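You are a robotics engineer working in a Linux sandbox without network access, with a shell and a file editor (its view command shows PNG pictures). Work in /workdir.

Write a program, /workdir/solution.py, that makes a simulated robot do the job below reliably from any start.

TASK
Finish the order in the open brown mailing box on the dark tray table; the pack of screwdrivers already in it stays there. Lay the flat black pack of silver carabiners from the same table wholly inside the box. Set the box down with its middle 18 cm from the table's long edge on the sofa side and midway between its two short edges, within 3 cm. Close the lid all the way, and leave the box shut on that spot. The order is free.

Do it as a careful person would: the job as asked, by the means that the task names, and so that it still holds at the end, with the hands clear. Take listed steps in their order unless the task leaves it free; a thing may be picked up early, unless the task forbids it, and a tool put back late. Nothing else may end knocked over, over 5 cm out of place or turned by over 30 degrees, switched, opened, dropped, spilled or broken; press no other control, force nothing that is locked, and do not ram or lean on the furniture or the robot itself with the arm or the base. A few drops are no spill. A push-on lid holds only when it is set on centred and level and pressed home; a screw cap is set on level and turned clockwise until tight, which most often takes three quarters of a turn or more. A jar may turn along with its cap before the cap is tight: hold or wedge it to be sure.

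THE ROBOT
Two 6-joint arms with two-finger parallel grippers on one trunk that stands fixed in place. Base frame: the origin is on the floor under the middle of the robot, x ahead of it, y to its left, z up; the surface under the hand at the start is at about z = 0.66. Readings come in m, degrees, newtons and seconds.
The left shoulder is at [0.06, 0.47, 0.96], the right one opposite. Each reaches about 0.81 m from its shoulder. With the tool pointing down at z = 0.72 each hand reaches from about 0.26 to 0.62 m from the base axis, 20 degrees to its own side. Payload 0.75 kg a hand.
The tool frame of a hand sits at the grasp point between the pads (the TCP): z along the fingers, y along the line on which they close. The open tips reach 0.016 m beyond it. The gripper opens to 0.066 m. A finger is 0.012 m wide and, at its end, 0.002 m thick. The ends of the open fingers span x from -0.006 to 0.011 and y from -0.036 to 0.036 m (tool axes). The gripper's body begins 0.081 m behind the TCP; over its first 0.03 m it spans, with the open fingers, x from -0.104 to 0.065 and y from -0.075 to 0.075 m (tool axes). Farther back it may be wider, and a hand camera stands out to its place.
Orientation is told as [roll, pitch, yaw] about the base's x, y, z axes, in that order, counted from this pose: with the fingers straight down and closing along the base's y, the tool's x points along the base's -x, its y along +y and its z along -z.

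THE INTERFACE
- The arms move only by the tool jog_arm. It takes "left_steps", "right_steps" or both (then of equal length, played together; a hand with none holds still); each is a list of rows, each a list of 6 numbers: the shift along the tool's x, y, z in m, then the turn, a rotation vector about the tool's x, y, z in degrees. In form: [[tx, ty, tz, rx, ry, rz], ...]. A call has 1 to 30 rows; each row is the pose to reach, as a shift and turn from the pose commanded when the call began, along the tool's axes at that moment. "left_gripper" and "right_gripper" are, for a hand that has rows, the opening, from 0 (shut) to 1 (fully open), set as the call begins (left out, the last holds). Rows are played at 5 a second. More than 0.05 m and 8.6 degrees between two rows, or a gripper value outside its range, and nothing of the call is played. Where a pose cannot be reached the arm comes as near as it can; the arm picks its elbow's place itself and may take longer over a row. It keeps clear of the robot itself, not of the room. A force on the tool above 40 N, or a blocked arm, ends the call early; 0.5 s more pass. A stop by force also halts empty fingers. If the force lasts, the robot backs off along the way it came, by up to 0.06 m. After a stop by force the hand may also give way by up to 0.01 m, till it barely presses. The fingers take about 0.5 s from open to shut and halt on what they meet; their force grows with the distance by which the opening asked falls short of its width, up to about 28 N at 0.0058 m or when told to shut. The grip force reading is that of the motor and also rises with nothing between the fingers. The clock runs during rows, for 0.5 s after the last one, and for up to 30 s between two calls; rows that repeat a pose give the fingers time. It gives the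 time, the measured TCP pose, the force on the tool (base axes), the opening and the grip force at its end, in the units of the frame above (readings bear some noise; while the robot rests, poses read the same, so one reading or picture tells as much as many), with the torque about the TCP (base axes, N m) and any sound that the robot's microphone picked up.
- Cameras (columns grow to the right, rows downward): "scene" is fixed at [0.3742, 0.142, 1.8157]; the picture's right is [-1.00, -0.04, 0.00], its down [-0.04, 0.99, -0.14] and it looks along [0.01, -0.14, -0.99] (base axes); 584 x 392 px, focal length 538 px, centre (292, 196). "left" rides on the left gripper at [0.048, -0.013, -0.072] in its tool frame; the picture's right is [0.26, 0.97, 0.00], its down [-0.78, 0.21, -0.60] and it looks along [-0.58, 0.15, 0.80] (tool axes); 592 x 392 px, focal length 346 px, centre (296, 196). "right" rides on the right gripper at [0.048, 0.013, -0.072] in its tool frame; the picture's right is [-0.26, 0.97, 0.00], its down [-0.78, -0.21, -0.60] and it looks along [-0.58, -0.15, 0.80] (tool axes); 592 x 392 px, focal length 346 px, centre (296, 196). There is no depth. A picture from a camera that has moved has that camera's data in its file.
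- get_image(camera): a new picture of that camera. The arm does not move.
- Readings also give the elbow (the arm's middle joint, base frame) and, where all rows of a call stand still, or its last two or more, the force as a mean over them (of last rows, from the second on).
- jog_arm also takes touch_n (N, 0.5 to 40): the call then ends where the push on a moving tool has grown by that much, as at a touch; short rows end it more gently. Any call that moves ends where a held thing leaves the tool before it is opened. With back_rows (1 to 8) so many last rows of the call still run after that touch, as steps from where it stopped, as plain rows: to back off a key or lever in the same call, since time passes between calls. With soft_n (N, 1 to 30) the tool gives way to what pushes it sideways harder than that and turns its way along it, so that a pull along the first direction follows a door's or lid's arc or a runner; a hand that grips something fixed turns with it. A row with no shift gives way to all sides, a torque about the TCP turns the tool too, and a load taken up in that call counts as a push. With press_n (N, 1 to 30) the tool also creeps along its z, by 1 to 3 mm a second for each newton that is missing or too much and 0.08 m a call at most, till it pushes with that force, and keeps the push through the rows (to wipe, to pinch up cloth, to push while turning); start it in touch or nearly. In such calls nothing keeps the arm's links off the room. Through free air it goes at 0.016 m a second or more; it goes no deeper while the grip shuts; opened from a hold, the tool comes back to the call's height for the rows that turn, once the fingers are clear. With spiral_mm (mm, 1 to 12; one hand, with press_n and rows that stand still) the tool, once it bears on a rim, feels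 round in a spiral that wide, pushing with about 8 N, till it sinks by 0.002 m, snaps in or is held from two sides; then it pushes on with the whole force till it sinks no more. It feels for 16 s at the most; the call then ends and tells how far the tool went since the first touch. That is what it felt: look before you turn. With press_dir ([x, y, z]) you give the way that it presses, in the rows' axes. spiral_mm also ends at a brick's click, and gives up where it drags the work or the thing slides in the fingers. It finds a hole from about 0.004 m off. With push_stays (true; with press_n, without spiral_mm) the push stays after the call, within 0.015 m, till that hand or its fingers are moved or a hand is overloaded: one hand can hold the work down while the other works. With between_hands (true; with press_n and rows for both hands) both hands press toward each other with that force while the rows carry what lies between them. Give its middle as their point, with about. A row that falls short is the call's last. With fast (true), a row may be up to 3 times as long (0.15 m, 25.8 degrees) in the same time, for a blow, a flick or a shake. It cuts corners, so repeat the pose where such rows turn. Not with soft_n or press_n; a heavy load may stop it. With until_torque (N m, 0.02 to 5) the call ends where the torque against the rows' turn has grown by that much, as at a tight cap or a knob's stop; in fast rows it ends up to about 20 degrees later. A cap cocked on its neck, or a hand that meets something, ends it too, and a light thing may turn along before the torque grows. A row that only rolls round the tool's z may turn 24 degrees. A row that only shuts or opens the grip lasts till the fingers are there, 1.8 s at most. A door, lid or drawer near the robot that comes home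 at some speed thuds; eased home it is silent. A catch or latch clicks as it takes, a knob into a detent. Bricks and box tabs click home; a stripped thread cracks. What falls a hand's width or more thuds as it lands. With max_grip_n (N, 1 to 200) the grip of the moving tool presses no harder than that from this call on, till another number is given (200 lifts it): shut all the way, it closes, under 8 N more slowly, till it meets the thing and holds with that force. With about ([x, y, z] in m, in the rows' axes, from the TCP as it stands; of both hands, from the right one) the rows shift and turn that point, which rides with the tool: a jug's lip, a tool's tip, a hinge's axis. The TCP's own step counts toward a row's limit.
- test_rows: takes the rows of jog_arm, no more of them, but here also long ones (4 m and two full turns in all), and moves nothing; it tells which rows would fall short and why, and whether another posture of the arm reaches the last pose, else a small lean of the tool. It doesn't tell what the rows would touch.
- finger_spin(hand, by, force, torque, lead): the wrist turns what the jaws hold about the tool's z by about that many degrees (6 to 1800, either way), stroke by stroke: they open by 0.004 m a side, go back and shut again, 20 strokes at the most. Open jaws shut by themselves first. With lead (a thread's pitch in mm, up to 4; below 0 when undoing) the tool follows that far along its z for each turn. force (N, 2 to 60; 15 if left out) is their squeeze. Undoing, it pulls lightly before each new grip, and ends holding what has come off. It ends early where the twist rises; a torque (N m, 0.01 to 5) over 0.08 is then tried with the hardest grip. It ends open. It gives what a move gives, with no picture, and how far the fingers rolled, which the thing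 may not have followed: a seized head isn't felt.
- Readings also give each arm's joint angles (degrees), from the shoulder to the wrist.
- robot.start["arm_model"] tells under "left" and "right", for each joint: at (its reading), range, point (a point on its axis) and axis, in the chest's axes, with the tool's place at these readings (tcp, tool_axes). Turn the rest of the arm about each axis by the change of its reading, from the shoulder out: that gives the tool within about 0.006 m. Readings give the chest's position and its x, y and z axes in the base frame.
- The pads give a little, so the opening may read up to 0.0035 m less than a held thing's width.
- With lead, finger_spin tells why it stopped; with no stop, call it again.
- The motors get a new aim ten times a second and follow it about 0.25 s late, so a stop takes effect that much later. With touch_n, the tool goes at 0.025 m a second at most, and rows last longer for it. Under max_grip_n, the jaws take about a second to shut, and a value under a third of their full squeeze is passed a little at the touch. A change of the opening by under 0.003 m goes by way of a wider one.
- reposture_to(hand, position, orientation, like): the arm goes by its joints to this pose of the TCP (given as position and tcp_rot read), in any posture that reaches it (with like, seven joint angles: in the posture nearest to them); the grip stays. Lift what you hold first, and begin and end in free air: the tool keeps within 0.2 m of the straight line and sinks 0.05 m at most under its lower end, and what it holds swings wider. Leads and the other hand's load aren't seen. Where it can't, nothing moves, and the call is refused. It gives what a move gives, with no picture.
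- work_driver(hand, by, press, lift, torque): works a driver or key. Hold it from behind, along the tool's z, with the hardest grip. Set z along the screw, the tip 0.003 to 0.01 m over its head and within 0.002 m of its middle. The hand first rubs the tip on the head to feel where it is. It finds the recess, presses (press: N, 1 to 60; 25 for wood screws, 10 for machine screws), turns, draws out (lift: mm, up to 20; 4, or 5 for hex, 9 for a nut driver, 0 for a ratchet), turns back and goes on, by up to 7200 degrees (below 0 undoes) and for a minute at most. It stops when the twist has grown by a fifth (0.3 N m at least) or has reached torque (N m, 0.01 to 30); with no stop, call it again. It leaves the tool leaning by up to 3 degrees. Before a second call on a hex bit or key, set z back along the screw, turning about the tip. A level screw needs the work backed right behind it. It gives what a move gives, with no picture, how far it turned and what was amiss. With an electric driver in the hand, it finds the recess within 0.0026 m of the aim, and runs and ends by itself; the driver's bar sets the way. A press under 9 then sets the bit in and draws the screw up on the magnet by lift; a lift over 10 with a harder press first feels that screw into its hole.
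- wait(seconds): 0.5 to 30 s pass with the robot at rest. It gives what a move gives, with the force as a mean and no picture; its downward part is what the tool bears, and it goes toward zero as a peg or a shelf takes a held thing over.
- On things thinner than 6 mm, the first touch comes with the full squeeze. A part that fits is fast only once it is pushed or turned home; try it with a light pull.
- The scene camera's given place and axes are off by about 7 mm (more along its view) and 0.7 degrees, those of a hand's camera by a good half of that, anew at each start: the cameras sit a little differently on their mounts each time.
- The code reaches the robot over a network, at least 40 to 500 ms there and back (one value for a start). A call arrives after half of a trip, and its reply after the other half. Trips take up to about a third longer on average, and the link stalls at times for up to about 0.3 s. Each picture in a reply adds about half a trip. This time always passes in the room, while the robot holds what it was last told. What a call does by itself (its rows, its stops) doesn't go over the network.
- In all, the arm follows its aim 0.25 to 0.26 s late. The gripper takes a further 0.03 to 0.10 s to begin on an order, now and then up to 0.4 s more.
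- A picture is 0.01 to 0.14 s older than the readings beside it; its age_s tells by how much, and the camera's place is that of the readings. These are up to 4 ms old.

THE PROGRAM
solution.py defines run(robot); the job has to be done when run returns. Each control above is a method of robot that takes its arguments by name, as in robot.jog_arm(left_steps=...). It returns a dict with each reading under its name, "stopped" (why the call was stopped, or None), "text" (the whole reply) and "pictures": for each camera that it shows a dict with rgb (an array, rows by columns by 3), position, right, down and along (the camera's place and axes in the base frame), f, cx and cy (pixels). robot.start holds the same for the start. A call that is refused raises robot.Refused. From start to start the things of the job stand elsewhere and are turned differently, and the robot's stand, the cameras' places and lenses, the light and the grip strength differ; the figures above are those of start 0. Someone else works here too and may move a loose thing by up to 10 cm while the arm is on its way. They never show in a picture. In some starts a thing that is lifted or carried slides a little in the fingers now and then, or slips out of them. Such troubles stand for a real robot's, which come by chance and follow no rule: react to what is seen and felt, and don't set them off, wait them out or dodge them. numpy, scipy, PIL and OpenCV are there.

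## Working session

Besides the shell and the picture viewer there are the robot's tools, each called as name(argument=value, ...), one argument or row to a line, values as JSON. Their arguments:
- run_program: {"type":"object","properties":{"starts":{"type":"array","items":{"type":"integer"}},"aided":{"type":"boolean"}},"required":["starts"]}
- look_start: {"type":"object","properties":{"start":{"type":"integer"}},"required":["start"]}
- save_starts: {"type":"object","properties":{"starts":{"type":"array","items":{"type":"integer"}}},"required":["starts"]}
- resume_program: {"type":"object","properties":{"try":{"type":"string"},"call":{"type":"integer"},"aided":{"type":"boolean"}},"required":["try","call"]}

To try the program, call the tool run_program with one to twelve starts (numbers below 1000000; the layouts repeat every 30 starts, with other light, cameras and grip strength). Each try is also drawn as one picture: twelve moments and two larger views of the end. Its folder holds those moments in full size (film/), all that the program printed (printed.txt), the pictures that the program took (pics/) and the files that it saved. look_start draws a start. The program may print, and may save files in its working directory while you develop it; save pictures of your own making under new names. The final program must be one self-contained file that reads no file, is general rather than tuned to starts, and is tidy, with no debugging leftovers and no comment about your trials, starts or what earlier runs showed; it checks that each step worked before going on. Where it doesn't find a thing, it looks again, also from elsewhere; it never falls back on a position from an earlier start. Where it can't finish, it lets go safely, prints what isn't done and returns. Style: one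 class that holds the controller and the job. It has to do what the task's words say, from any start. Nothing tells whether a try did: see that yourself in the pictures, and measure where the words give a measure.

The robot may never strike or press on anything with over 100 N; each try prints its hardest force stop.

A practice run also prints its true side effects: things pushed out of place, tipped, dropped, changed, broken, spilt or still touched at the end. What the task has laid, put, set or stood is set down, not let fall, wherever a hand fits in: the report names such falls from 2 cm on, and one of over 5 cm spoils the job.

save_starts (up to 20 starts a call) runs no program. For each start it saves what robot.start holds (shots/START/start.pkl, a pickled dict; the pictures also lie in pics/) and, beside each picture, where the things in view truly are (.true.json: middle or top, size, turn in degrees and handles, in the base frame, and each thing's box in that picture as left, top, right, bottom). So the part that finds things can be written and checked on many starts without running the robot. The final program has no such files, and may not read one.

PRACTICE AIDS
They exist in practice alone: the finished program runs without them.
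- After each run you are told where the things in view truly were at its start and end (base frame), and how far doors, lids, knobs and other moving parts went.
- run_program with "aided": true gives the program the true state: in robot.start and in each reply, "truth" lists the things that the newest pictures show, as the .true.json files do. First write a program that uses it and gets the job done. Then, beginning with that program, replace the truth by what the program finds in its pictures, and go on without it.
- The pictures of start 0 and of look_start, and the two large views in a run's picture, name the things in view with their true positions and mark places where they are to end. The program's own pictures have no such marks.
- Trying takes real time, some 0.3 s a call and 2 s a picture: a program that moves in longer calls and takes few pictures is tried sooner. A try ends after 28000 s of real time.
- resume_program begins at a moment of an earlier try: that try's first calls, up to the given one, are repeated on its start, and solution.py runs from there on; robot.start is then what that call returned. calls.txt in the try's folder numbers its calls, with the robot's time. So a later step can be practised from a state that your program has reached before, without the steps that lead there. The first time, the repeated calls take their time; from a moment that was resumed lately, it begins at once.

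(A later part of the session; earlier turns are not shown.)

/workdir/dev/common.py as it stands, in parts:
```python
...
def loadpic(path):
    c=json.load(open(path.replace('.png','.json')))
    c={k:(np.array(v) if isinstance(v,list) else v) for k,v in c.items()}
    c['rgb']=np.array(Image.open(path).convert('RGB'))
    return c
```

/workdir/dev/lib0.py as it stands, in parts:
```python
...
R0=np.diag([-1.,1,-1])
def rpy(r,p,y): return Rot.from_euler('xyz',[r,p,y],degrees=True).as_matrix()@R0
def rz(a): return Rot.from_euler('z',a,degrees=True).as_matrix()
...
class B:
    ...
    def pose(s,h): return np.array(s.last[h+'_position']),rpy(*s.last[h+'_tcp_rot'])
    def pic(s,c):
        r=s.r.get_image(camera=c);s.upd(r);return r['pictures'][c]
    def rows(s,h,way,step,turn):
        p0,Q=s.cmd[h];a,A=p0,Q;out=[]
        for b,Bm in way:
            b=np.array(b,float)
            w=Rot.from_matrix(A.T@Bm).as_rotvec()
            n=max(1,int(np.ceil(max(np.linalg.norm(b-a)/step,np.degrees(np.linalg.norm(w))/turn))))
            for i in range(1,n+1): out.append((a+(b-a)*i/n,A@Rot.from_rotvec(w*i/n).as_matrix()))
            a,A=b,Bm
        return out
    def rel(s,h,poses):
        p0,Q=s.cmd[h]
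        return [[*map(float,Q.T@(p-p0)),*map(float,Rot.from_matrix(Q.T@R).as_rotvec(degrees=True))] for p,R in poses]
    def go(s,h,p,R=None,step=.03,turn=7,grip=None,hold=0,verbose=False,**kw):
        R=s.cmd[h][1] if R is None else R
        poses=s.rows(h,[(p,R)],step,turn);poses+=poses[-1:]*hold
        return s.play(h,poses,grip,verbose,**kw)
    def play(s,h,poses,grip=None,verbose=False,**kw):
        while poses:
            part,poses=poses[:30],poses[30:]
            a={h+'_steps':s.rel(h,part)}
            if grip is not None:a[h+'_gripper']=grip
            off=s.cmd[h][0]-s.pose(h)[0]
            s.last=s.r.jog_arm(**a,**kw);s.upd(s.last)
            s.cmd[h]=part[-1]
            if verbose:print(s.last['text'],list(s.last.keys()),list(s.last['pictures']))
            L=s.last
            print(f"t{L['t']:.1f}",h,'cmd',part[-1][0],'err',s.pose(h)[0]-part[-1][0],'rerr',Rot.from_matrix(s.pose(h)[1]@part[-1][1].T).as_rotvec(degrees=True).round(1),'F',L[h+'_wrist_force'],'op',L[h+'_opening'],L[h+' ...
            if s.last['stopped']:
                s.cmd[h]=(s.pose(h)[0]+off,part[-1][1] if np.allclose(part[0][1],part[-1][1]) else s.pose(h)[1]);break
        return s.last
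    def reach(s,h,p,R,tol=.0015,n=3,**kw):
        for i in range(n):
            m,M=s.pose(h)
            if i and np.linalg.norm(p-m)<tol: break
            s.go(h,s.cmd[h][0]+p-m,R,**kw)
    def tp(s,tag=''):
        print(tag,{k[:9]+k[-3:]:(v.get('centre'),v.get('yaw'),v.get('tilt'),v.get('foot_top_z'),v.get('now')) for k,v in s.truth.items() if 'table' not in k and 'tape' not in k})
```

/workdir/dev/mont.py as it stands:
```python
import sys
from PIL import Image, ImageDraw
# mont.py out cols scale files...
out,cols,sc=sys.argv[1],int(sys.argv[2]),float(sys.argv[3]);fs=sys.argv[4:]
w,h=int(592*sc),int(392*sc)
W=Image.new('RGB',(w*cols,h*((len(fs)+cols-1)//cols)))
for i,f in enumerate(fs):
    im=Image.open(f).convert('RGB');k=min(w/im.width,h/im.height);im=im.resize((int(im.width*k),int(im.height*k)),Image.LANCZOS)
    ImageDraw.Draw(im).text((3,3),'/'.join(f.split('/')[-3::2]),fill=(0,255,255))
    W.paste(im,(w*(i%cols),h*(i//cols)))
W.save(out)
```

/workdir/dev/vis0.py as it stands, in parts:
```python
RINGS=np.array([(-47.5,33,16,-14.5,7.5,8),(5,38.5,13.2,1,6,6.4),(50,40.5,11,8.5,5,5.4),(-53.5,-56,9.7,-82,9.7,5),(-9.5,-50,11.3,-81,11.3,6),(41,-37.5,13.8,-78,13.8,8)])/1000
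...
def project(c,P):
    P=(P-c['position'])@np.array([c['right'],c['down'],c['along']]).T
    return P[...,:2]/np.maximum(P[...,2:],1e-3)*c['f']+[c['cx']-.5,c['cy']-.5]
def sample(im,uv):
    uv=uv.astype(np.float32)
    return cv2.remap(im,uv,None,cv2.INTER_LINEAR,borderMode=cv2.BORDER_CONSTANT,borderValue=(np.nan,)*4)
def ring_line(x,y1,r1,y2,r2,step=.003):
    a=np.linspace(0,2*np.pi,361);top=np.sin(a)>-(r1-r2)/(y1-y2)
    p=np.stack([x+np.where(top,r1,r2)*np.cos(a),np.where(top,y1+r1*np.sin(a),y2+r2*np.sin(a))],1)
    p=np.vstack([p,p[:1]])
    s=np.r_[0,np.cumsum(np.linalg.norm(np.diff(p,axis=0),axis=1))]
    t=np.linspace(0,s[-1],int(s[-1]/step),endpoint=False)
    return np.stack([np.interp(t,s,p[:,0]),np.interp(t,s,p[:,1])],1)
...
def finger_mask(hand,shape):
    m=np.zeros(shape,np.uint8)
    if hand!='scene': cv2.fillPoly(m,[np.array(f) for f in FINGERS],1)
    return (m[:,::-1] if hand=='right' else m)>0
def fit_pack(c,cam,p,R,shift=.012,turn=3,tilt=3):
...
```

```bash
cd /workdir/runs/005_start13 && cut -c1-175 printed.txt | head -48; python3 /workdir/dev/mont.py /workdir/pics/a.png 4 0.7 $(ls pics/*.png | grep -v 000_ | head -12)
```

```text
t2.8 left cmd [0.33 0.42 1.05] err [ 0.0018 -0.0008 -0.0089] rerr [-0.4  1.1 -0.1] F [12.9, -3.4, 5.4] op 0.0659 0.1 None
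t6.1 right cmd [ 0.2897 -0.1695  0.766 ] err [ 0.0034 -0.0025 -0.0013] rerr [-0.1 -0.7 -0.1] F [-1.0, -1.0, 6.1] op 0.0659 0.0 None
FIT [ 0.2916 -0.177   0.6663] [-2.   2.7  5.4] 0.69 0.69 tip in pack [-0.0018  0.0019  0.0826] [  3.5   1.7 -88.5]
t8.3 right cmd [ 0.2943 -0.1622  0.7129] err [-0.0003 -0.0045 -0.0005] rerr [-0.4 -0.3  0.1] F [-6.8, -8.1, 6.0] op 0.0659 0.0 None
t9.2 right cmd [ 0.2979 -0.1603  0.7121] err [ 0.0004 -0.0034 -0.0018] rerr [-0.1 -0.5 -0.1] F [-9.7, -11.0, 4.5] op 0.0659 0.1 None
t10.0 right cmd [ 0.2972 -0.1614  0.7134] err [ 0.0013 -0.0025 -0.0031] rerr [-0.1 -0.4 -0.1] F [-8.0, -7.8, 3.3] op 0.0659 0.1 None
FIT [ 0.293 -0.177  0.667] [-1.   1.6  5.5] 0.62 0.7 tip in pack [0.0053 0.0115 0.0277] [ -0.8  -1.1 -90.2]
t12.0 right cmd [ 0.2966 -0.1634  0.7018] err [0.0051 0.0016 0.001 ] rerr [ 0.5 -0.8 -0. ] F [2.0, 4.5, 4.5] op 0.0461 0.2 None
t12.8 right cmd [ 0.2928 -0.1676  0.6977] err [0.006  0.002  0.0013] rerr [ 0.3 -0.8  0.1] F [4.0, 4.4, 4.1] op 0.0461 0.0 None
FIT [ 0.2931 -0.1766  0.6681] [-1.1  1.4  5.7] 0.52 0.67 tip in pack [0.0062 0.0099 0.0153] [  0.6   0.3 -90.1]
t14.9 right cmd [ 0.2917 -0.1675  0.6954] err [0.0063 0.0014 0.0008] rerr [ 0.3 -0.9 -0.2] F [3.8, 3.3, 5.6] op 0.0461 0.0 None
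t15.9 right cmd [ 0.2917 -0.1675  0.6894] err [ 0.0042 -0.0006  0.0006] rerr [-0.1 -0.5 -0.2] F [-1.4, -2.9, 6.9] op 0.0461 0.1 None
FIT [ 0.2937 -0.1766  0.6684] [-1.1  1.6  5.3] 0.47 0.64 tip in pack [0.0025 0.0078 0.0058] [  0.7  -0.2 -89.8]
t18.0 right cmd [ 0.2917 -0.1675  0.6834] err [ 0.0025 -0.0027 -0.0013] rerr [-0.4 -0.3 -0.2] F [-6.8, -9.1, 8.1] op 0.0461 0.1 None
FIT [ 0.2951 -0.1767  0.6694] [-0.5  2.   4.8] 0.46 0.62 tip in pack [-0.0005  0.0062 -0.0033] [  0.9  -1.1 -89.3]
t20.2 right cmd [ 0.2917 -0.1675  0.6774] err [ 0.0032 -0.0018  0.0018] rerr [-0.3 -0.4 -0.1] F [-7.2, -12.0, 17.2] op 0.0464 1.8 None
FIT [ 0.2934 -0.1752  0.6686] [-1.3  0.6  6. ] 0.46 0.61 tip in pack [ 0.0019  0.0054 -0.0053] [ -0.4  -0.2 -90.4]
t22.4 right cmd [ 0.2917 -0.1675  0.6714] err [ 0.004  -0.0011  0.0077] rerr [-0.3 -0.5  0.2] F [-9.4, -15.8, 30.5] op 0.0467 2.8 None
FIT [ 0.2938 -0.1745  0.6689] [-1.4  0.3  6.5] 0.47 0.61 tip in pack [ 0.0023  0.0053 -0.0056] [ -0.6  -0.1 -90.6]
t25.7 right cmd [ 0.2917 -0.1675  0.6714] err [0.0059 0.0026 0.0081] rerr [ 0.3 -0.9  0. ] F [-4.2, -7.9, 26.6] op 0.031 33.4 None
FIT [ 0.2994 -0.1717  0.668 ] [-1.7  0.5  4.9] 0.38 0.62 tip in pack [-0.0013  0.0068 -0.0043] [  0.    0.8 -89.2]
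t28.6 right cmd [ 0.2917 -0.1675  0.7014] err [ 0.0011 -0.0042 -0.0141] rerr [-1.   0.1 -0. ] F [6.9, 10.6, -14.0] op 0.0294 33.2 None
FIT [ 0.294  -0.1767  0.672 ] [0.6 0.1 5.1] 0.37 0.62 tip in pack [-0.0012  0.0045 -0.0007] [ -1.5  -2.7 -89.4]
 {'carabinerack': ([0.287, -0.181, 0.671], 6.0, 2, [0.66, 0.682], None), 'mailing bbox': ([0.547, -0.032, 0.704], -90.0, 0, [0.66, 0.748], None), 'mailing blid': ([0.657, -0.0
t31.8 right cmd [ 0.2917 -0.1675  0.7414] err [ 0.0014 -0.0038 -0.0143] rerr [-1.1  0.1 -0. ] F [7.7, 9.7, -13.2] op 0.029 33.1 None
FIT [ 0.2963 -0.175   0.7146] [2.4 2.9 8.4] 0.23 0.6 tip in pack [-0.0029  0.0034 -0.0037] [  1.4  -4.4 -92.8]
 {'carabinerack': ([0.288, -0.18, 0.703], 6.0, 20, [0.66, 0.746], None), 'mailing bbox': ([0.547, -0.032, 0.704], -90.0, 0, [0.66, 0.748], None), 'mailing blid': ([0.657, -0.0
 {'carabinerack': ([0.287, -0.181, 0.704], 6.0, 20, [0.66, 0.749], None), 'mailing bbox': ([0.547, -0.032, 0.704], -90.0, 0, [0.66, 0.748], None), 'mailing blid': ([0.657, -0.
t46.0 right cmd [ 0.2917 -0.1675  0.6794] err [ 0.0014 -0.0037  0.0136] rerr [-0.6 -0.2  0.1] F [4.8, 6.0, -8.4] op 0.0 25.5 stopped in row 8 (right hand): the held thing left
t48.1 right cmd [ 0.2922 -0.1666  0.706 ] err [ 0.0007 -0.0048 -0.0129] rerr [-0.7 -0.2  0.1] F [0.7, -0.2, 1.2] op 0.0456 0.1 None
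t49.6 right cmd [ 0.2922 -0.1666  0.806 ] err [ 0.0004 -0.0059 -0.014 ] rerr [-0.9  0.  -0. ] F [6.3, 7.4, -7.9] op 0.0456 0.1 None
 {'carabinerack': ([0.286, -0.17, 0.667], 7.0, 0, [0.66, 0.673], None), 'mailing bbox': ([0.547, -0.032, 0.704], -90.0, 0, [0.66, 0.748], None), 'mailing blid': ([0.657, -0.03
t51.9 right cmd [ 0.2834 -0.2267  0.766 ] err [0.0075 0.0413 0.0172] rerr [  1.9   2.7 137.7] F [8.4, 11.7, -5.4] op 0.0656 0.1 None
FIT [ 0.2936 -0.1717  0.6665] [-1.6  1.3  5.4] 0.75 0.6 tip in pack [-0.007  -0.0166  0.1001] [  -1.    -0.3 -130.7]
t54.3 right cmd [ 0.2829 -0.2682  0.6971] err [0.0326 0.1072 0.0336] rerr [  3.3   1.5 138.3] F [-8.1, -9.8, 5.6] op 0.0656 0.2 None
t55.5 right cmd [ 0.2579 -0.3341  0.6807] err [0.119  0.2065 0.0314] rerr [  3.2   1.2 138. ] F [-11.5, -11.5, 5.1] op 0.0656 0.1 None
t57.2 right cmd [ 0.1714 -0.4334  0.6829] err [0.3359 0.3258 0.0293] rerr [  3.2   0.7 137.6] F [-21.6, -16.0, 10.3] op 0.0654 0.1 None
FIT [ 0.3325 -0.1779  0.6547] [  4.5 -19.3  -2.9] 0.18 0.61 tip in pack [ 0.175   0.0775 -0.0235] [ -14.6  -14.  -123.2]
t59.7 right cmd [-0.0243 -0.561   0.6483] err [0.5445 0.4487 0.0567] rerr [-23.4   2.3 143.5] F [-26.4, -19.0, 7.3] op 0.0426 0.0 None
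t60.6 right cmd [-0.233  -0.6839  0.6208] err [0.7546 0.5707 0.0854] rerr [-23.4   2.3 143.6] F [-26.6, -19.0, 6.1] op 0.0426 0.0 None
t61.4 right cmd [-0.443  -0.8059  0.5922] err [0.9662 0.6917 0.114 ] rerr [-23.4   2.3 143.5] F [-22.9, -16.0, 5.3] op 0.0426 0.0 None
FIT [ 0.2484 -0.2739  0.5956] [ 13.  -25.3 -21.4] 0.53 0.83 tip in pack [ 0.2185  0.2431 -0.0544] [ -23.2  -19.1 -104.9]
t63.5 right cmd [-0.7544 -1.0169  0.4917] err [1.2788 0.9027 0.2157] rerr [-37.3   0.3 157.4] F [-27.4, -18.8, 6.0] op 0.0426 0.0 None
t64.4 right cmd [-1.067  -1.2279  0.3901] err [1.5924 1.1131 0.3147] rerr [-37.5  -0.2 157.3] F [13.5, 10.5, -0.7] op 0.0426 0.1 None
t65.2 right cmd [-1.3806 -1.4382  0.2911] err [1.9069 1.3225 0.4136] rerr [-37.5  -0.2 157.3] F [-6.4, -4.1, 2.0] op 0.0426 0.0 None
t66.3 right cmd [-1.3806 -1.4382  0.2851] err [1.9077 1.3216 0.4194] rerr [-37.5  -0.2 157.3] F [-6.1, -3.7, 2.2] op 0.0426 0.1 None
FIT [ 0.2079 -0.2965  0.5753] [ 21.9 -17.3 -44.4] 0.43 0.83 tip in pack [ 0.1307  0.3556 -0.0588] [-22.  -19.1 -82.7]
t68.5 right cmd [-1.3806 -1.4382  0.2791] err [1.9084 1.3205 0.4255] rerr [-37.6  -0.4 157.3] F [-13.0, -9.0, 5.8] op 0.0426 0.1 None
```

View /workdir/pics/a.png

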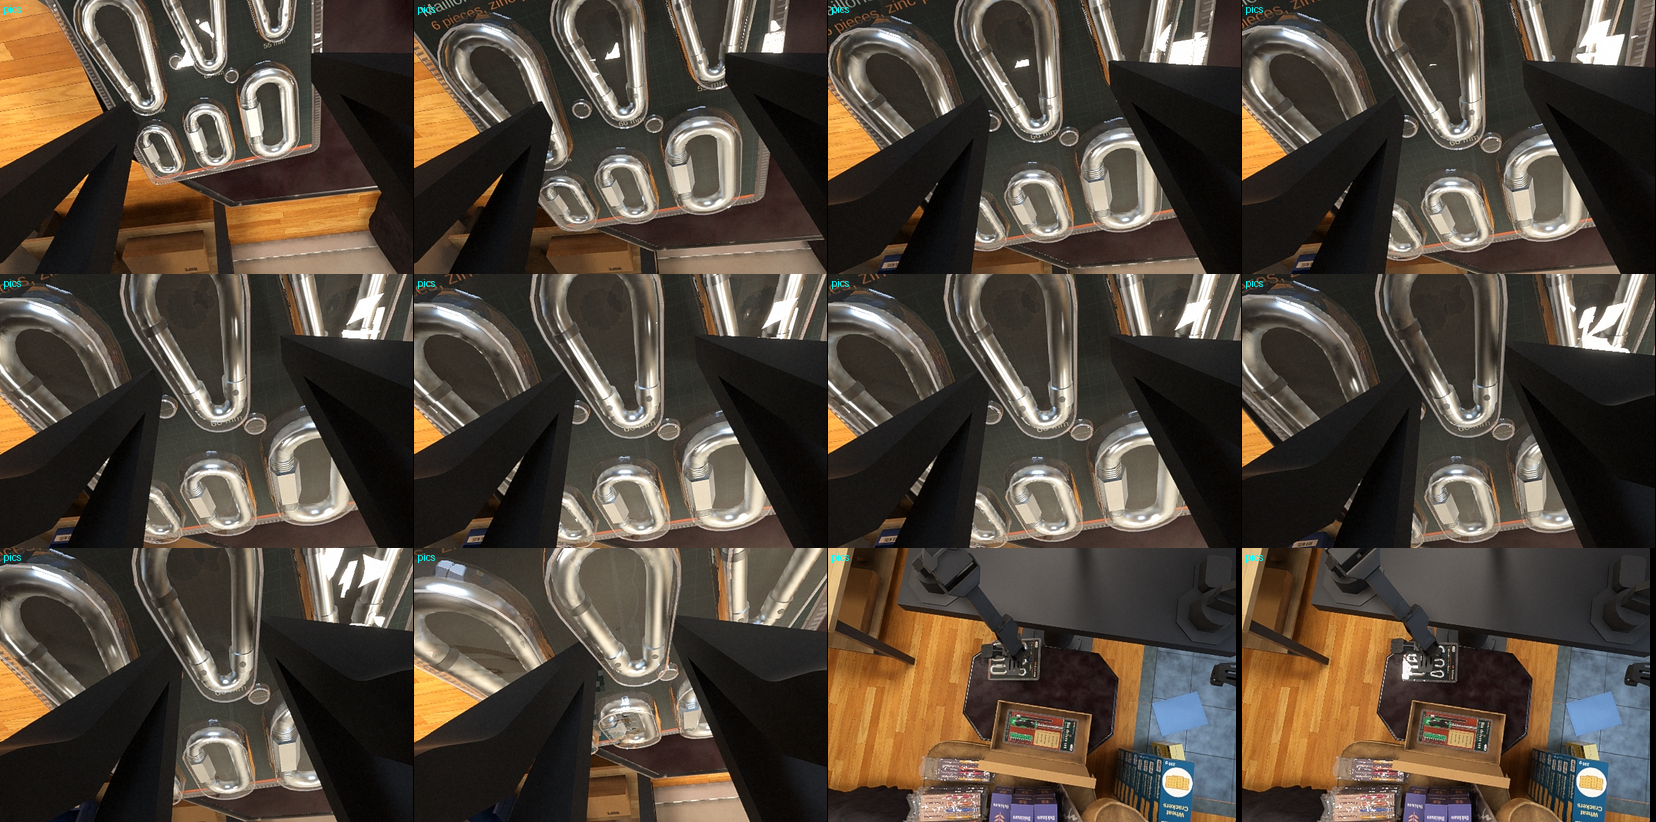

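```bash
cd /workdir/dev && python3 - <<'E'
s=open('lib0.py').read()
old=s[s.index("    def rows("):s.index("    def rel(")]
new='''    def split(s,h,p,R):
        z=R[:,2];ax=np.cross([0,0,-1.],z);n=np.linalg.norm(ax)
        lean=ax/max(n,1e-9)*np.arctan2(n,-z[2])
        F=Rot.from_rotvec(-lean).as_matrix()@R@R0
        w=p-.2*z-np.array([.06,.47 if h=='left' else -.47,.96])
        hd=np.arctan2(w[1],w[0]);yaw=np.arctan2(F[1,0],F[0,0])
        return np.r_[lean,hd+(yaw-hd+np.pi)%(2*np.pi)-np.pi]
    def rows(s,h,way,step,turn):
        a,A=s.cmd[h];out=[]
        for b,Bm in way:
            b=np.array(b,float);u,v=s.split(h,a,A),s.split(h,b,Bm)
            n=max(1,int(np.ceil(max(np.linalg.norm(b-a)/step,np.degrees(np.linalg.norm((v-u)[:3])+abs(v[3]-u[3]))/turn))))
            for i in range(1,n+1):
                w=u+(v-u)*i/n;out.append((a+(b-a)*i/n,Rot.from_rotvec(w[:3]).as_matrix()@rpy(0,0,np.degrees(w[3]))))
            a,A=b,Bm
        return out
'''
s=s.replace(old,new)
s=s.replace("            if s.last['stopped']:\n","""            extra=[l for l in L['text'].split('\\n') if not l.startswith(('left_','right_','chest','t:')) and 'joints allow' not in l]
            if extra:print('  TEXT',extra)
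            if not L['stopped'] and (np.linalg.norm(s.pose(h)[0]-part[-1][0])>.04 or Rot.from_matrix(s.pose(h)[1]@part[-1][1].T).magnitude()>.12): raise RuntimeError('lost')
            if s.last['stopped']:\n""")
s=s.replace("if 'table' not in k and 'tape' not in k}","if k.startswith(keys)}").replace("def tp(s,tag=''):","def tp(s,tag='',keys=('carab','mailing','screwdriver')):")
open('lib0.py','w').write(s)
E
cat > e2.py <<'E'
def eul(R): return Rot.from_matrix(R).as_euler('xyz',degrees=True).round(1)
def run(robot):
    b=B(robot);h='right'
    b.go('left',[.33,.42,1.05],rpy(0,0,0))
    for G,op,sg in (([.041,-.040],.054,90),([-.0095,-.053],.044,90),([-.0475,-.018],.050,90),([-.0475,-.008],.050,90)):
        print('==== grasp',G)
        t=b.truth['carabiner pack']
        p=np.array(t['centre'])-[0,0,.007];R=rz(t['yaw'])
        def aim(z): return p+R@[G[0],G[1],z+.016],R@rpy(0,0,sg)
        def look(**k):
            c=b.pic(h);q,Q,v,seen=fit_pack(c,h,p,R,**k);m,M=b.pose(h)
            print('FIT',q,eul(Q),round(v,2),round(seen,2),'tip in pack',Q.T@(m+M[:,2]*.016-q),eul(Q.T@M@R0))
            return q,Q
        b.go(h,*aim(.09),grip=1)
        p,R=look(shift=.015)
        b.reach(h,*aim(.03))
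        p,R=look(shift=.006)
        b.reach(h,*aim(.016),grip=op/.066)
        b.reach(h,*aim(.006),n=1)
        b.go(h,b.cmd[h][0]-[0,0,.016],step=.004)
        look(shift=.004,tilt=1.5)
        b.go(h,b.cmd[h][0],grip=0,hold=4)
        p,R=look(shift=.004,tilt=1.5)
        for dz in (.03,.02):
            m=b.pose(h)[0]
            b.go(h,b.cmd[h][0]+[0,0,dz],step=.006)
            p=p+b.pose(h)[0]-m
            p,R=look(shift=.004,tilt=4);b.tp('TRUE','carab')
        b.last=robot.wait(seconds=10);b.pic('scene');b.tp('TRUE','carab')
        b.go(h,b.cmd[h][0]-[0,0,.042],step=.008)
        b.go(h,b.cmd[h][0],grip=op/.066,hold=3)
        b.go(h,b.cmd[h][0]+[0,0,.1]);b.pic('scene');b.tp('TRUE','carab')
E
cat lib0.py vis0.py e2.py > ../solution.py; cat >> ../solution.py <<'E'
    print('.'*3000)
E
```

```text
(no output)
```

run_program(
  starts=[5],
  aided=true,
)

```text
start 5: the program crashed; ended at 58 s after 37 calls; force stops 1, the hardest at 40 N; side effects: carabiner pack is still touched; picture: runs/006_start5/film.png
truly, at the start (base frame, m): carabiner pack middle [0.344, -0.142, 0.667], turned 14.0 degrees; mailing box middle [0.568, -0.054, 0.704], turned -90.0 degrees; tray table top [0.457, -0.05, 0.66], turned -90.0 degrees; mailing box lid middle [0.678, -0.054, 0.855], turned to 100.0 degrees (shut 0.0, open 100.0)
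truly, at the end (base frame, m): carabiner pack middle [0.361, -0.071, 0.667], turned 14.0 degrees; mailing box middle [0.573, -0.054, 0.704], turned -89.0 degrees; tray table top [0.457, -0.05, 0.66], turned -90.0 degrees; mailing box lid middle [0.683, -0.052, 0.855], turned to 100.0 degrees (shut 0.0, open 100.0); screwdriver pack middle [0.57, -0.054, 0.678], turned 1.0 degrees
truly, parts that move: mailing box lid turns from 0 (shut) to 100 (open) degrees: 100 at the start, 100 to 100 on the way, 100 at the end
.0093  0.022 ] rerr [ 0.2 -1.5  1.1] F [-7.5, -9.4, 7.0] op 0.066 0.0 None
  TEXT ['stops so far: 1, the hardest at 40 N']
t47.9 right cmd [ 0.3423 -0.1121  0.6871] err [ 0.0189 -0.0072  0.0217] rerr [ 0.3 -1.6  1.1] F [-3.3, -3.1, 5.0] op 0.066 0.1 None
  TEXT ['stops so far: 1, the hardest at 40 N']
FIT [ 0.3584 -0.0695  0.6629] [ 0.8 -1.3 11.1] 0.58 0.77 tip in pack [-0.0055 -0.0488  0.0308] [-0.5  0.2 92.9]
t50.5 right cmd [ 0.3397 -0.1168  0.6722] err [ 0.022  -0.003   0.0248] rerr [ 1.  -2.   1.3] F [4.6, 2.8, 5.6] op 0.0439 0.1 None
  TEXT ['stops so far: 1, the hardest at 40 N']
t51.3 right cmd [ 0.3365 -0.1209  0.6691] err [ 0.0212 -0.0034  0.0235] rerr [ 0.8 -1.9  1.3] F [4.5, 4.7, 4.3] op 0.0439 0.1 None
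  TEXT ['stops so far: 1, the hardest at 40 N']
t52.2 right cmd [ 0.3374 -0.1205  0.6704] err [ 0.0196 -0.0046  0.0213] rerr [ 0.8 -1.9  1.2] F [-0.4, 1.0, 3.2] op 0.0439 0.1 None
  TEXT ['stops so far: 1, the hardest at 40 N']
t53.0 right cmd [ 0.3392 -0.1192  0.6626] err [ 0.0174 -0.0064  0.0241] rerr [ 0.6 -1.7  1.2] F [-7.7, -9.9, 10.8] op 0.0438 0.1 None
  TEXT ['stops so far: 1, the hardest at 40 N']
t54.7 right cmd [ 0.3392 -0.1192  0.6466] err [ 0.0216 -0.0045  0.0333] rerr [ 1.  -2.   1.4] F [-14.9, -18.4, 28.0] op 0.0452 2.7 None
  TEXT ['stops so far: 1, the hardest at 40 N']
FIT [ 0.3605 -0.072   0.666 ] [ 2.6  0.2 10.4] 0.35 0.74 tip in pack [-0.0081 -0.0506  0.0002] [-3.6  1.3 92.1]
t57.7 right cmd [ 0.3392 -0.1192  0.6466] err [ 0.0226 -0.0028  0.0332] rerr [ 0.9 -2.4  1.2] F [-10.3, -13.5, 26.5] op 0.0345 24.7 None
  TEXT ['stops so far: 1, the hardest at 40 N']
Traceback (most recent call last):
  File "solution.py", line 156, in run
    b.go(h,b.cmd[h][0],grip=0,hold=4)
    ~~~~^^^^^^^^^^^^^^^^^^^^^^^^^^^^^
  File "solution.py", line 43, in go
    return s.play(h,poses,grip,verbose,**kw)
           ~~~~~~^^^^^^^^^^^^^^^^^^^^^^^^^^^
  File "solution.py", line 57, in play
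    if not L['stopped'] and (np.linalg.norm(s.pose(h)[0]-part[-1][0])>.04 or Rot.from_matrix(s.pose(h)[1]@part[-1][1].T).magnitude()>.12): raise RuntimeError('lost')
                                                                                                                                           ^^^^^^^^^^^^^^^^^^^^^^^^^^
RuntimeError: lost
```

```bash
cd /workdir/runs/006_start5 && grep -v "stops so far" printed.txt | cut -c1-230 | head -30;  python3 /workdir/dev/mont.py /workdir/pics/a.png 4 0.6 $(ls pics/*.png | grep -v 000_ | head -12)
```

```text
t3.0 left cmd [0.33 0.42 1.05] err [ 0.0019 -0.0005 -0.0094] rerr [-0.5  0.8  0. ] F [11.5, -2.8, 5.5] op 0.066 0.1 None
==== grasp [0.041, -0.04]
t6.7 right cmd [ 0.3935 -0.1709  0.766 ] err [-0.0025  0.0009 -0.0006] rerr [ 0.1  0.2 -0.2] F [-11.2, -9.1, 5.5] op 0.066 0.0 None
FIT [ 0.3412 -0.1356  0.6618] [ 0.5 -0.8 12.5] 0.77 0.52 tip in pack [ 0.0424 -0.0435  0.0874] [ 1.   0.3 91.3]
t8.9 right cmd [ 0.3918 -0.1672  0.7086] err [-0.0001 -0.0007  0.0009] rerr [ 0.1 -0.1 -0. ] F [-9.8, -11.0, 6.8] op 0.066 0.1 None
t9.7 right cmd [ 0.3894 -0.1657  0.7072] err [ 0.0008 -0.0003  0.    ] rerr [ 0.2 -0.1 -0. ] F [-8.7, -9.0, 7.4] op 0.066 0.1 None
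FIT [ 0.3326 -0.0978  0.6409] [-13.8  -8.1  10.2] 0.28 0.6 tip in pack [ 0.0514 -0.0853  0.0238] [  6.6 -14.8  92.2]
t12.1 right cmd [ 0.3717 -0.122   0.6869] err [ 0.0067 -0.0022  0.006 ] rerr [ 0.7 -0.5  0.4] F [-10.7, -16.8, 16.9] op 0.054 0.0 None
t13.0 right cmd [ 0.3658 -0.1201  0.6808] err [ 0.0122 -0.0036  0.0119] rerr [ 0.  -1.   0.7] F [-7.9, -20.9, 24.2] op 0.0538 0.0 None
t13.8 right cmd [ 0.3603 -0.1187  0.675 ] err [ 0.0173 -0.0039  0.0177] rerr [-0.  -1.3  0.7] F [-4.2, -20.4, 31.1] op 0.0536 0.1 None
t14.8 right cmd [ 0.3569 -0.1205  0.6596] err [0.0212 0.0029 0.0339] rerr [ 0.7 -1.9  1.3] F [2.2, 4.8, -0.2] op 0.0536 0.1 stopped in row 1 (right hand): the force on the tool passed its limit at 40 N (the readings are from after
t16.4 right cmd [ 0.3608 -0.1137  0.6598] err [ 0.0179 -0.0036  0.0335] rerr [ 0.7 -1.9  1.5] F [-14.4, -16.5, 23.1] op 0.0547 2.0 None
FIT [ 0.3361 -0.0924  0.644 ] [-19.5   5.4   2.6] 0.26 0.46 tip in pack [ 0.0413 -0.041   0.0259] [-17.8  -5.5  95.3]
t19.6 right cmd [ 0.3608 -0.1137  0.6598] err [ 0.0176 -0.0037  0.0286] rerr [ 0.6 -2.1  1.1] F [-9.6, -10.3, 15.3] op 0.0 19.7 None
FIT [ 0.3403 -0.088   0.6443] [-4.1  9.1  0.9] 0.18 0.48 tip in pack [ 0.036  -0.0357  0.0324] [-20.3  10.4  95.6]
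t22.7 right cmd [ 0.3608 -0.1137  0.6898] err [ 0.0138 -0.0102  0.0052] rerr [-0.8 -1.1  1.1] F [8.9, 13.0, -12.3] op 0.0 20.1 None
FIT [ 0.3361 -0.0999  0.6445] [4.7 4.5 6.8] 0.17 0.48 tip in pack [ 0.0352 -0.0291  0.0406] [-13.9  19.4  91.1]
TRUE {'carabinerack': ([0.374, -0.068, 0.667], 15.0, 0, [0.66, 0.673], None)}
t25.4 right cmd [ 0.3608 -0.1137  0.7098] err [ 0.0139 -0.0102  0.0053] rerr [-0.8 -1.1  1. ] F [10.2, 14.2, -11.2] op 0.0 19.4 None
FIT [ 0.3338 -0.097   0.661 ] [23.6  5.2  9.6] 0.2 0.47 tip in pack [ 0.0347 -0.0174  0.0536] [-15.7  38.   87.6]
TRUE {'carabinerack': ([0.374, -0.068, 0.667], 15.0, 0, [0.66, 0.673], None)}
TRUE {'carabinerack': ([0.374, -0.068, 0.667], 15.0, 0, [0.66, 0.673], None)}
t39.2 right cmd [ 0.3608 -0.1137  0.6678] err [ 0.0157 -0.0076  0.0222] rerr [ 0.1 -1.6  1.1] F [-9.8, -12.8, 7.9] op 0.0 19.3 None
t40.9 right cmd [ 0.3608 -0.1137  0.6678] err [ 0.0228 -0.0053  0.0259] rerr [ 0.5 -2.4  1.4] F [0.2, -3.5, 8.8] op 0.0534 0.1 None
t42.3 right cmd [ 0.3608 -0.1137  0.7678] err [ 0.0145 -0.0105  0.0049] rerr [-0.8 -1.2  0.7] F [10.3, 14.0, -8.8] op 0.0541 0.0 None
TRUE {'carabinerack': ([0.36, -0.073, 0.667], 14.0, 0, [0.66, 0.673], None)}
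==== grasp [-0.0095, -0.053]
t43.8 right cmd [ 0.3636 -0.1267  0.766 ] err [ 0.0118 -0.0095  0.0063] rerr [-1.1 -0.9  1.1] F [13.1, 14.5, -8.1] op 0.066 0.0 None
FIT [ 0.3576 -0.0671  0.6637] [ 0.6 -0.2 12.8] 0.67 0.89 tip in pack [ 0.0026 -0.0707  0.0933] [-0.3  1.8 92.3]
t46.2 right cmd [ 0.3482 -0.1119  0.7028] err [ 0.0169 -0.0109  0.0221] rerr [ 0.1 -1.5  1.1] F [-9.6, -11.4, 5.9] op 0.066 0.1 None
```

View /workdir/pics/a.png

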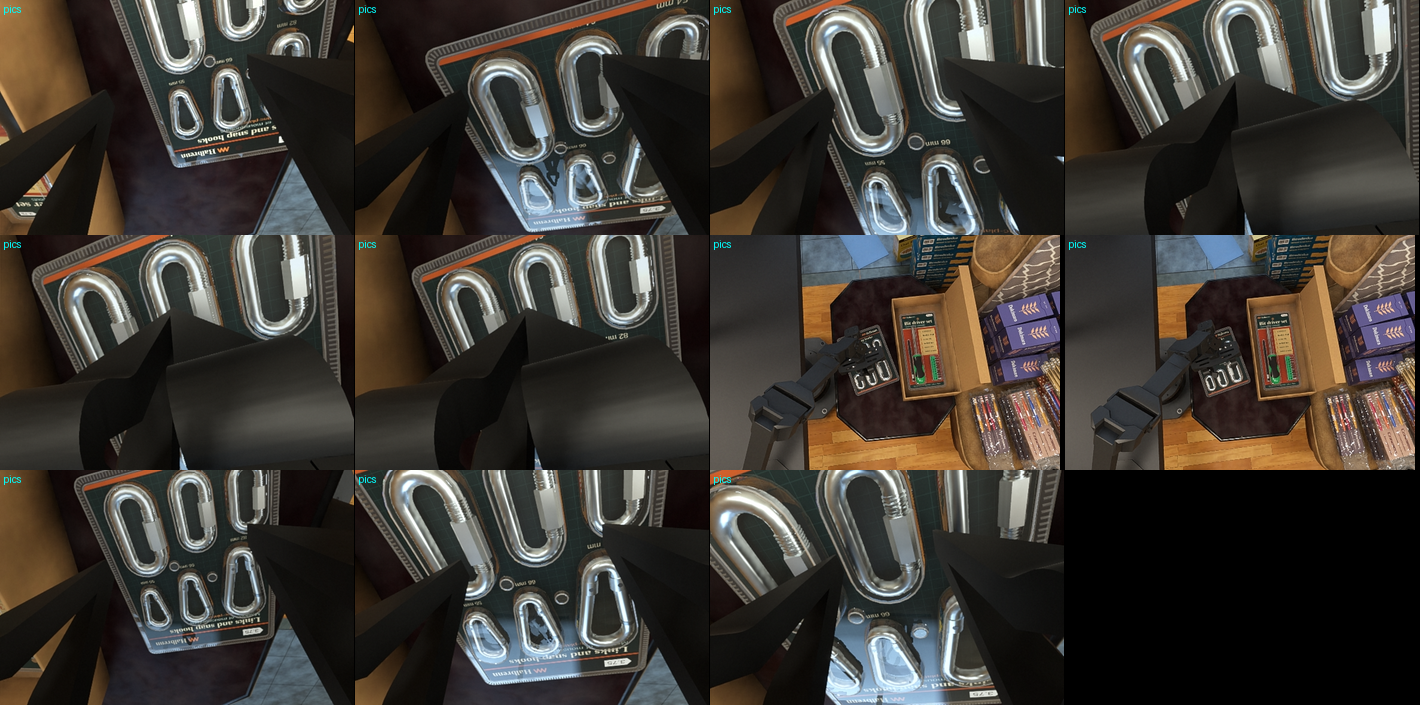

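```bash
cd /workdir/dev && cat >> vis0.py <<'E'
def flatten(c,im,p,R,half,res):
    a=np.arange(-half,half+res/2,res);X,Y=np.meshgrid(a,a)
    return sample(im,project(c,p+X[...,None]*R[:,0]+Y[...,None]*R[:,1]))
def contrast(g):
    ok=np.isfinite(g).astype(np.float32);g=np.nan_to_num(g)
    f=lambda s:cv2.GaussianBlur(g,(0,0),s)/(cv2.GaussianBlur(ok,(0,0),s)+1e-4)
    return np.tanh(3*(f(.9)-f(3.5)))*ok
def pack_guesses(c,cam,p,R,half,n=2):
    res=.002
    g=np.log(cv2.GaussianBlur(c['rgb'].max(-1).astype(np.float32),(0,0),max(.3,.0007*c['f']/np.linalg.norm(c['position']-p)))+20);g[finger_mask(cam,g.shape)]=np.nan
    F=contrast(flatten(c,g,p,R,half+.13,res))
    T=np.zeros((131*4,131*4),np.uint8)
    for *q,d in RINGS: cv2.polylines(T,[np.round(ring_line(*q)/res*4+261.5).astype(np.int32)],True,255,int(d/res*4+2))
    T=contrast(cv2.resize(T,(131,131),interpolation=cv2.INTER_AREA).astype(np.float32)/255)
    out=[]
    for yaw in range(0,360,4):
        t=cv2.warpAffine(T,cv2.getRotationMatrix2D((65,65),-yaw,1),(131,131))
        _,v,_,loc=cv2.minMaxLoc(cv2.matchTemplate(F,t,cv2.TM_CCORR))
        out.append((v/(t*t).sum(),p+R[:,:2]@(np.array(loc)*res-half),R@rz(yaw)))
    peaks=[o for i,o in enumerate(out) if o[0]>=max(out[(i+k)%90][0] for k in range(-3,4))]
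    return sorted(peaks,key=lambda o:-o[0])[:n]
def find_pack(c,cam,p,R,half=.14,**k):
    G=pack_guesses(c,cam,p,R,half)
    fits=[fit_pack(c,cam,q,Q,**k)+(v,) for v,q,Q in G if v>.7*G[0][0]]
    return max(fits,key=lambda f:f[2]*f[3])+(G[1][0],)
E
sed -i "s/s.cmd\[h\]=(s.pose(h)\[0\]+off,/s.cmd[h]=(s.pose(h)[0]+[0,0,.004],/; s/'joints allow' not in l/'joints allow' not in l and 'stops so far' not in l/" lib0.py
cat > t1.py <<'E'
from common import *
import time,glob
exec(open('lib0.py').read());exec(open('vis0.py').read())
for f in sorted(glob.glob('../runs/006_start5/pics/*.png'))[2:]:
    c=loadpic(f);t=time.time();n=f.split('/')[-1][:-4]
    p,R,*v=find_pack(c,n[4:],np.array([.344,-.142,.66]),rz(0),shift=.008)
    print(n,p,Rot.from_matrix(R).as_euler('xyz',degrees=True).round(1),np.round(v,2),round(time.time()-t,1))
E
python3 t1.py
sed -i 's/q,Q,v,seen=fit_pack(c,h,p,R,\*\*k)/q,Q,v,seen,*_=(fit_pack if "tilt" in k else find_pack)(c,h,p,R,**k)/; s/^            return q,Q/            return (q,Q) if v>.33 else (p,R)/' e2.py
cat > mk.sh <<'E'
#!/bin/sh
cd /workdir/dev; cat lib0.py vis0.py $1 > ../solution.py; cat >> ../solution.py <<'F'
_run=run
def run(robot):
    try:_run(robot)
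    finally: print(' '*3000)
F
E
chmod +x mk.sh; ./mk.sh e2.py
```

```text
000_scene [ 0.3408 -0.1546  0.6645] [ -0.2 -12.8  12.6] [0.59 1.   0.77 0.68] 1.8
004_right [ 0.3411 -0.1356  0.6617] [ 0.6 -0.9 12.5] [0.77 0.52 0.43 0.34] 1.8
007_right [ 0.3504 -0.0895  0.6656] [ 1.2 -0.7 12.6] [0.55 0.75 0.29 0.25] 1.9
014_right [ 0.3469 -0.0705  0.663 ] [ 0.2 -0.7 11.8] [0.64 0.52 0.39 0.35] 2.0
017_right [ 0.3702 -0.0694  0.6735] [11.1 -2.9 13.4] [0.35 0.49 0.22 0.22] 2.1
019_right [ 0.3686 -0.0711  0.6478] [-9.7 -1.7 14.1] [0.22 0.79 0.2  0.2 ] 2.1
022_right [ 0.3773 -0.108   0.6615] [  -4.8   -5.9 -170.8] [0.23 0.76 0.24 0.24] 2.1
025_scene [ 0.3693 -0.08    0.6502] [ 0.  -3.7 13.5] [0.41 1.   0.46 0.38] 1.9
030_scene [ 0.3548 -0.0828  0.6388] [ 1.6 -5.3 13. ] [0.34 1.   0.42 0.35] 2.0
032_right [ 0.3575 -0.0673  0.6638] [ 0.6 -0.3 12.9] [0.68 0.88 0.63 0.5 ] 2.0
037_right [ 0.3583 -0.0695  0.6627] [ 0.8 -1.3 11. ] [0.58 0.77 0.4  0.3 ] 2.0
044_right [ 0.3145 -0.084   0.662 ] [10.2 -3.2  9.5] [0.37 0.45 0.22 0.22] 2.1
```

run_program(
  starts=[13],
  aided=true,
)

```text
start 13: the program crashed; ended at 89 s after 51 calls; force stops 1, the hardest at 46 N; side effects: none; picture: runs/007_start13/film.png
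truly, at the start (base frame, m): carabiner pack middle [0.286, -0.18, 0.667], turned 7.0 degrees; mailing box middle [0.547, -0.032, 0.704], turned -90.0 degrees; tray table top [0.407, -0.05, 0.66], turned -90.0 degrees; mailing box lid middle [0.657, -0.032, 0.855], turned to 100.0 degrees (shut 0.0, open 100.0)
truly, at the end (base frame, m): carabiner pack middle [0.282, -0.183, 0.667], turned 8.0 degrees; mailing box middle [0.547, -0.032, 0.704], turned -90.0 degrees; tray table top [0.407, -0.05, 0.66], turned -90.0 degrees; mailing box lid middle [0.657, -0.032, 0.855], turned to 100.0 degrees (shut 0.0, open 100.0); screwdriver pack middle [0.545, -0.032, 0.678], turned 0.0 degrees
truly, parts that move: mailing box lid turns from 0 (shut) to 100 (open) degrees: 100 at the start, 100 to 100 on the way, 100 at the end
                                                                                                                                                                                                                                                                                                                                                                                                                                                                                                                                                                                                                                                                                                                                                                                                                                                                                                                                                                                                                                                                                                                                                                                                                                                                                                                                                                                                                                                                                                            
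Traceback (most recent call last):
  File "solution.py", line 194, in run
    try:_run(robot)
        ~~~~^^^^^^^
  File "solution.py", line 175, in run
    b.reach(h,*aim(.03))
    ~~~~~~~^^^^^^^^^^^^^
  File "solution.py", line 65, in reach
    s.go(h,s.cmd[h][0]+p-m,R,**kw)
    ~~~~^^^^^^^^^^^^^^^^^^^^^^^^^^
  File "solution.py", line 43, in go
    return s.play(h,poses,grip,verbose,**kw)
           ~~~~~~^^^^^^^^^^^^^^^^^^^^^^^^^^^
  File "solution.py", line 57, in play
    if not L['stopped'] and (np.linalg.norm(s.pose(h)[0]-part[-1][0])>.04 or Rot.from_matrix(s.pose(h)[1]@part[-1][1].T).magnitude()>.12): raise RuntimeError('lost')
                                                                                                                                           ^^^^^^^^^^^^^^^^^^^^^^^^^^
RuntimeError: lost
```

```bash
cd /workdir/runs/007_start13 && grep "FIT\|TRUE\|====\|TEXT\|op 0.0[0-9]* [23][0-9]" printed.txt | sed 's/rerr.*F /F /' | cut -c1-260 | head -50;  python3 /workdir/dev/mont.py /workdir/pics/a.png 4 0.6 $(ls pics/*right.png | grep -v 000_ | head -12)
```

```text
==== grasp [0.041, -0.04]
FIT [ 0.2782 -0.186   0.6657] [-0.6  0.1  6.1] 0.72 0.4 tip in pack [ 0.0541 -0.0359  0.0856] [-0.7 -0.8 90.4]
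FIT [ 0.2808 -0.1851  0.6654] [-0.4  1.   6.1] 0.59 0.49 tip in pack [ 0.0371 -0.0406  0.029 ] [-1.7  0.1 90.1]
FIT [ 0.2808 -0.1828  0.667 ] [0.6 3.3 5.5] 0.43 0.43 tip in pack [ 0.0459 -0.0413 -0.0008] [-3.3  1.  91. ]
t22.1 right cmd [ 0.3243 -0.2204  0.6716] err [0.0069 0.0023 0.0076] F [-7.9, -8.8, 26.0] op 0.0429 32.7 None
FIT [ 0.2815 -0.1815  0.6668] [0.8 3.  4.9] 0.44 0.43 tip in pack [ 0.0465 -0.0408 -0.0006] [-3.1  1.1 91.5]
t25.3 right cmd [ 0.3243 -0.2204  0.7016] err [ 0.0012 -0.003  -0.0128] F [8.5, 7.8, -13.9] op 0.0422 30.7 None
FIT [ 0.2746 -0.1854  0.6734] [-0.7  3.9  4.9] 0.44 0.43 tip in pack [ 0.047  -0.0425  0.0021] [-2.6  0.5 91.2]
TRUE {'carabinerack': ([0.28, -0.185, 0.673], 7.0, 3, [0.66, 0.685], None)}
t27.9 right cmd [ 0.3243 -0.2204  0.7216] err [ 0.0009 -0.0032 -0.0142] F [9.0, 7.6, -14.5] op 0.0419 29.8 None
FIT [ 0.2742 -0.1872  0.6867] [-4.8 -0.2  4.9] 0.4 0.43 tip in pack [ 0.0473 -0.0412  0.0011] [ 1.4 -3.6 91.3]
TRUE {'carabinerack': ([0.28, -0.186, 0.685], 7.0, 9, [0.66, 0.711], None)}
TRUE {'carabinerack': ([0.278, -0.186, 0.686], 7.0, 10, [0.66, 0.713], None)}
t41.8 right cmd [ 0.3243 -0.2204  0.6796] err [ 0.0023 -0.0015  0.0023] F [-12.0, -12.4, 20.1] op 0.0413 28.4 None
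TRUE {'carabinerack': ([0.281, -0.183, 0.667], 8.0, 0, [0.66, 0.673], None)}
==== grasp [-0.0095, -0.053]
FIT [ 0.2741 -0.1911  0.6674] [-1.7  1.1  6.5] 0.67 0.75 tip in pack [ 0.0011 -0.0506  0.0729] [-0.6 -0.8 91.4]
FIT [ 0.2758 -0.1935  0.6686] [-1.5  0.2  5.2] 0.53 0.8 tip in pack [-0.0115 -0.052   0.0254] [ 0.4  0.1 91.5]
  TEXT ['stopped in row 5 (right hand): the force on the tool passed its limit at 46 N (the readings are from after the stop); the commanded pose is now the measured one']
FIT [ 0.2779 -0.195   0.6688] [0.9 3.9 6.5] 0.38 0.78 tip in pack [-0.0132 -0.0527  0.006 ] [-4.8  2.  89.1]
t60.8 right cmd [ 0.2708 -0.2486  0.6948] err [-0.001   0.     -0.0037] F [-1.7, -0.4, 0.3] op 0.0 24.9 None
FIT [ 0.2779 -0.1941  0.6751] [3.2 2.3 5.3] 0.21 0.66 tip in pack [-0.0129 -0.0537  0.0025] [-3.1  4.3 90.1]
t63.7 right cmd [ 0.2708 -0.2486  0.7248] err [-0.0021 -0.0012 -0.0103] F [5.9, 7.8, -11.7] op 0.0 24.8 None
FIT [ 0.2728 -0.1987  0.6815] [11.3 -3.6  8.1] 0.17 0.74 tip in pack [-0.0101 -0.046   0.0273] [ 2.8 13.  87.5]
TRUE {'carabinerack': ([0.282, -0.183, 0.667], 8.0, 0, [0.66, 0.673], None)}
t66.2 right cmd [ 0.2708 -0.2486  0.7448] err [-0.0017 -0.0007 -0.0095] F [8.8, 7.2, -10.1] op 0.0 24.9 None
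FIT [ 0.2728 -0.2031  0.7182] [-17.7 -12.4  12.4] 0.15 0.66 tip in pack [-0.013  -0.0439 -0.0098] [ 14.1 -14.6  83.2]
TRUE {'carabinerack': ([0.282, -0.183, 0.667], 8.0, 0, [0.66, 0.673], None)}
TRUE {'carabinerack': ([0.282, -0.183, 0.667], 8.0, 0, [0.66, 0.673], None)}
t80.1 right cmd [ 0.2708 -0.2486  0.7028] err [-0.0028 -0.0009 -0.0001] F [-6.7, -5.6, 7.5] op 0.0 25.2 None
TRUE {'carabinerack': ([0.282, -0.183, 0.667], 8.0, 0, [0.66, 0.673], None)}
==== grasp [-0.0475, -0.018]
  TEXT ["stopped in row 3 (right hand): the arm was blocked (arm near the robot's body); the commanded pose is now the measured one"]
FIT [ 0.2742 -0.1928  0.6679] [-2.2  1.4  6.9] 0.71 0.84 tip in pack [-0.0297 -0.0482  0.0964] [-1.4 -0.7 89.4]
  TEXT ["right hand out of reach, approached as far as the arm can: row 2 (row 2: the arm would meet the robot's body; short by 0.019 m and 0.0 degrees)"]
```

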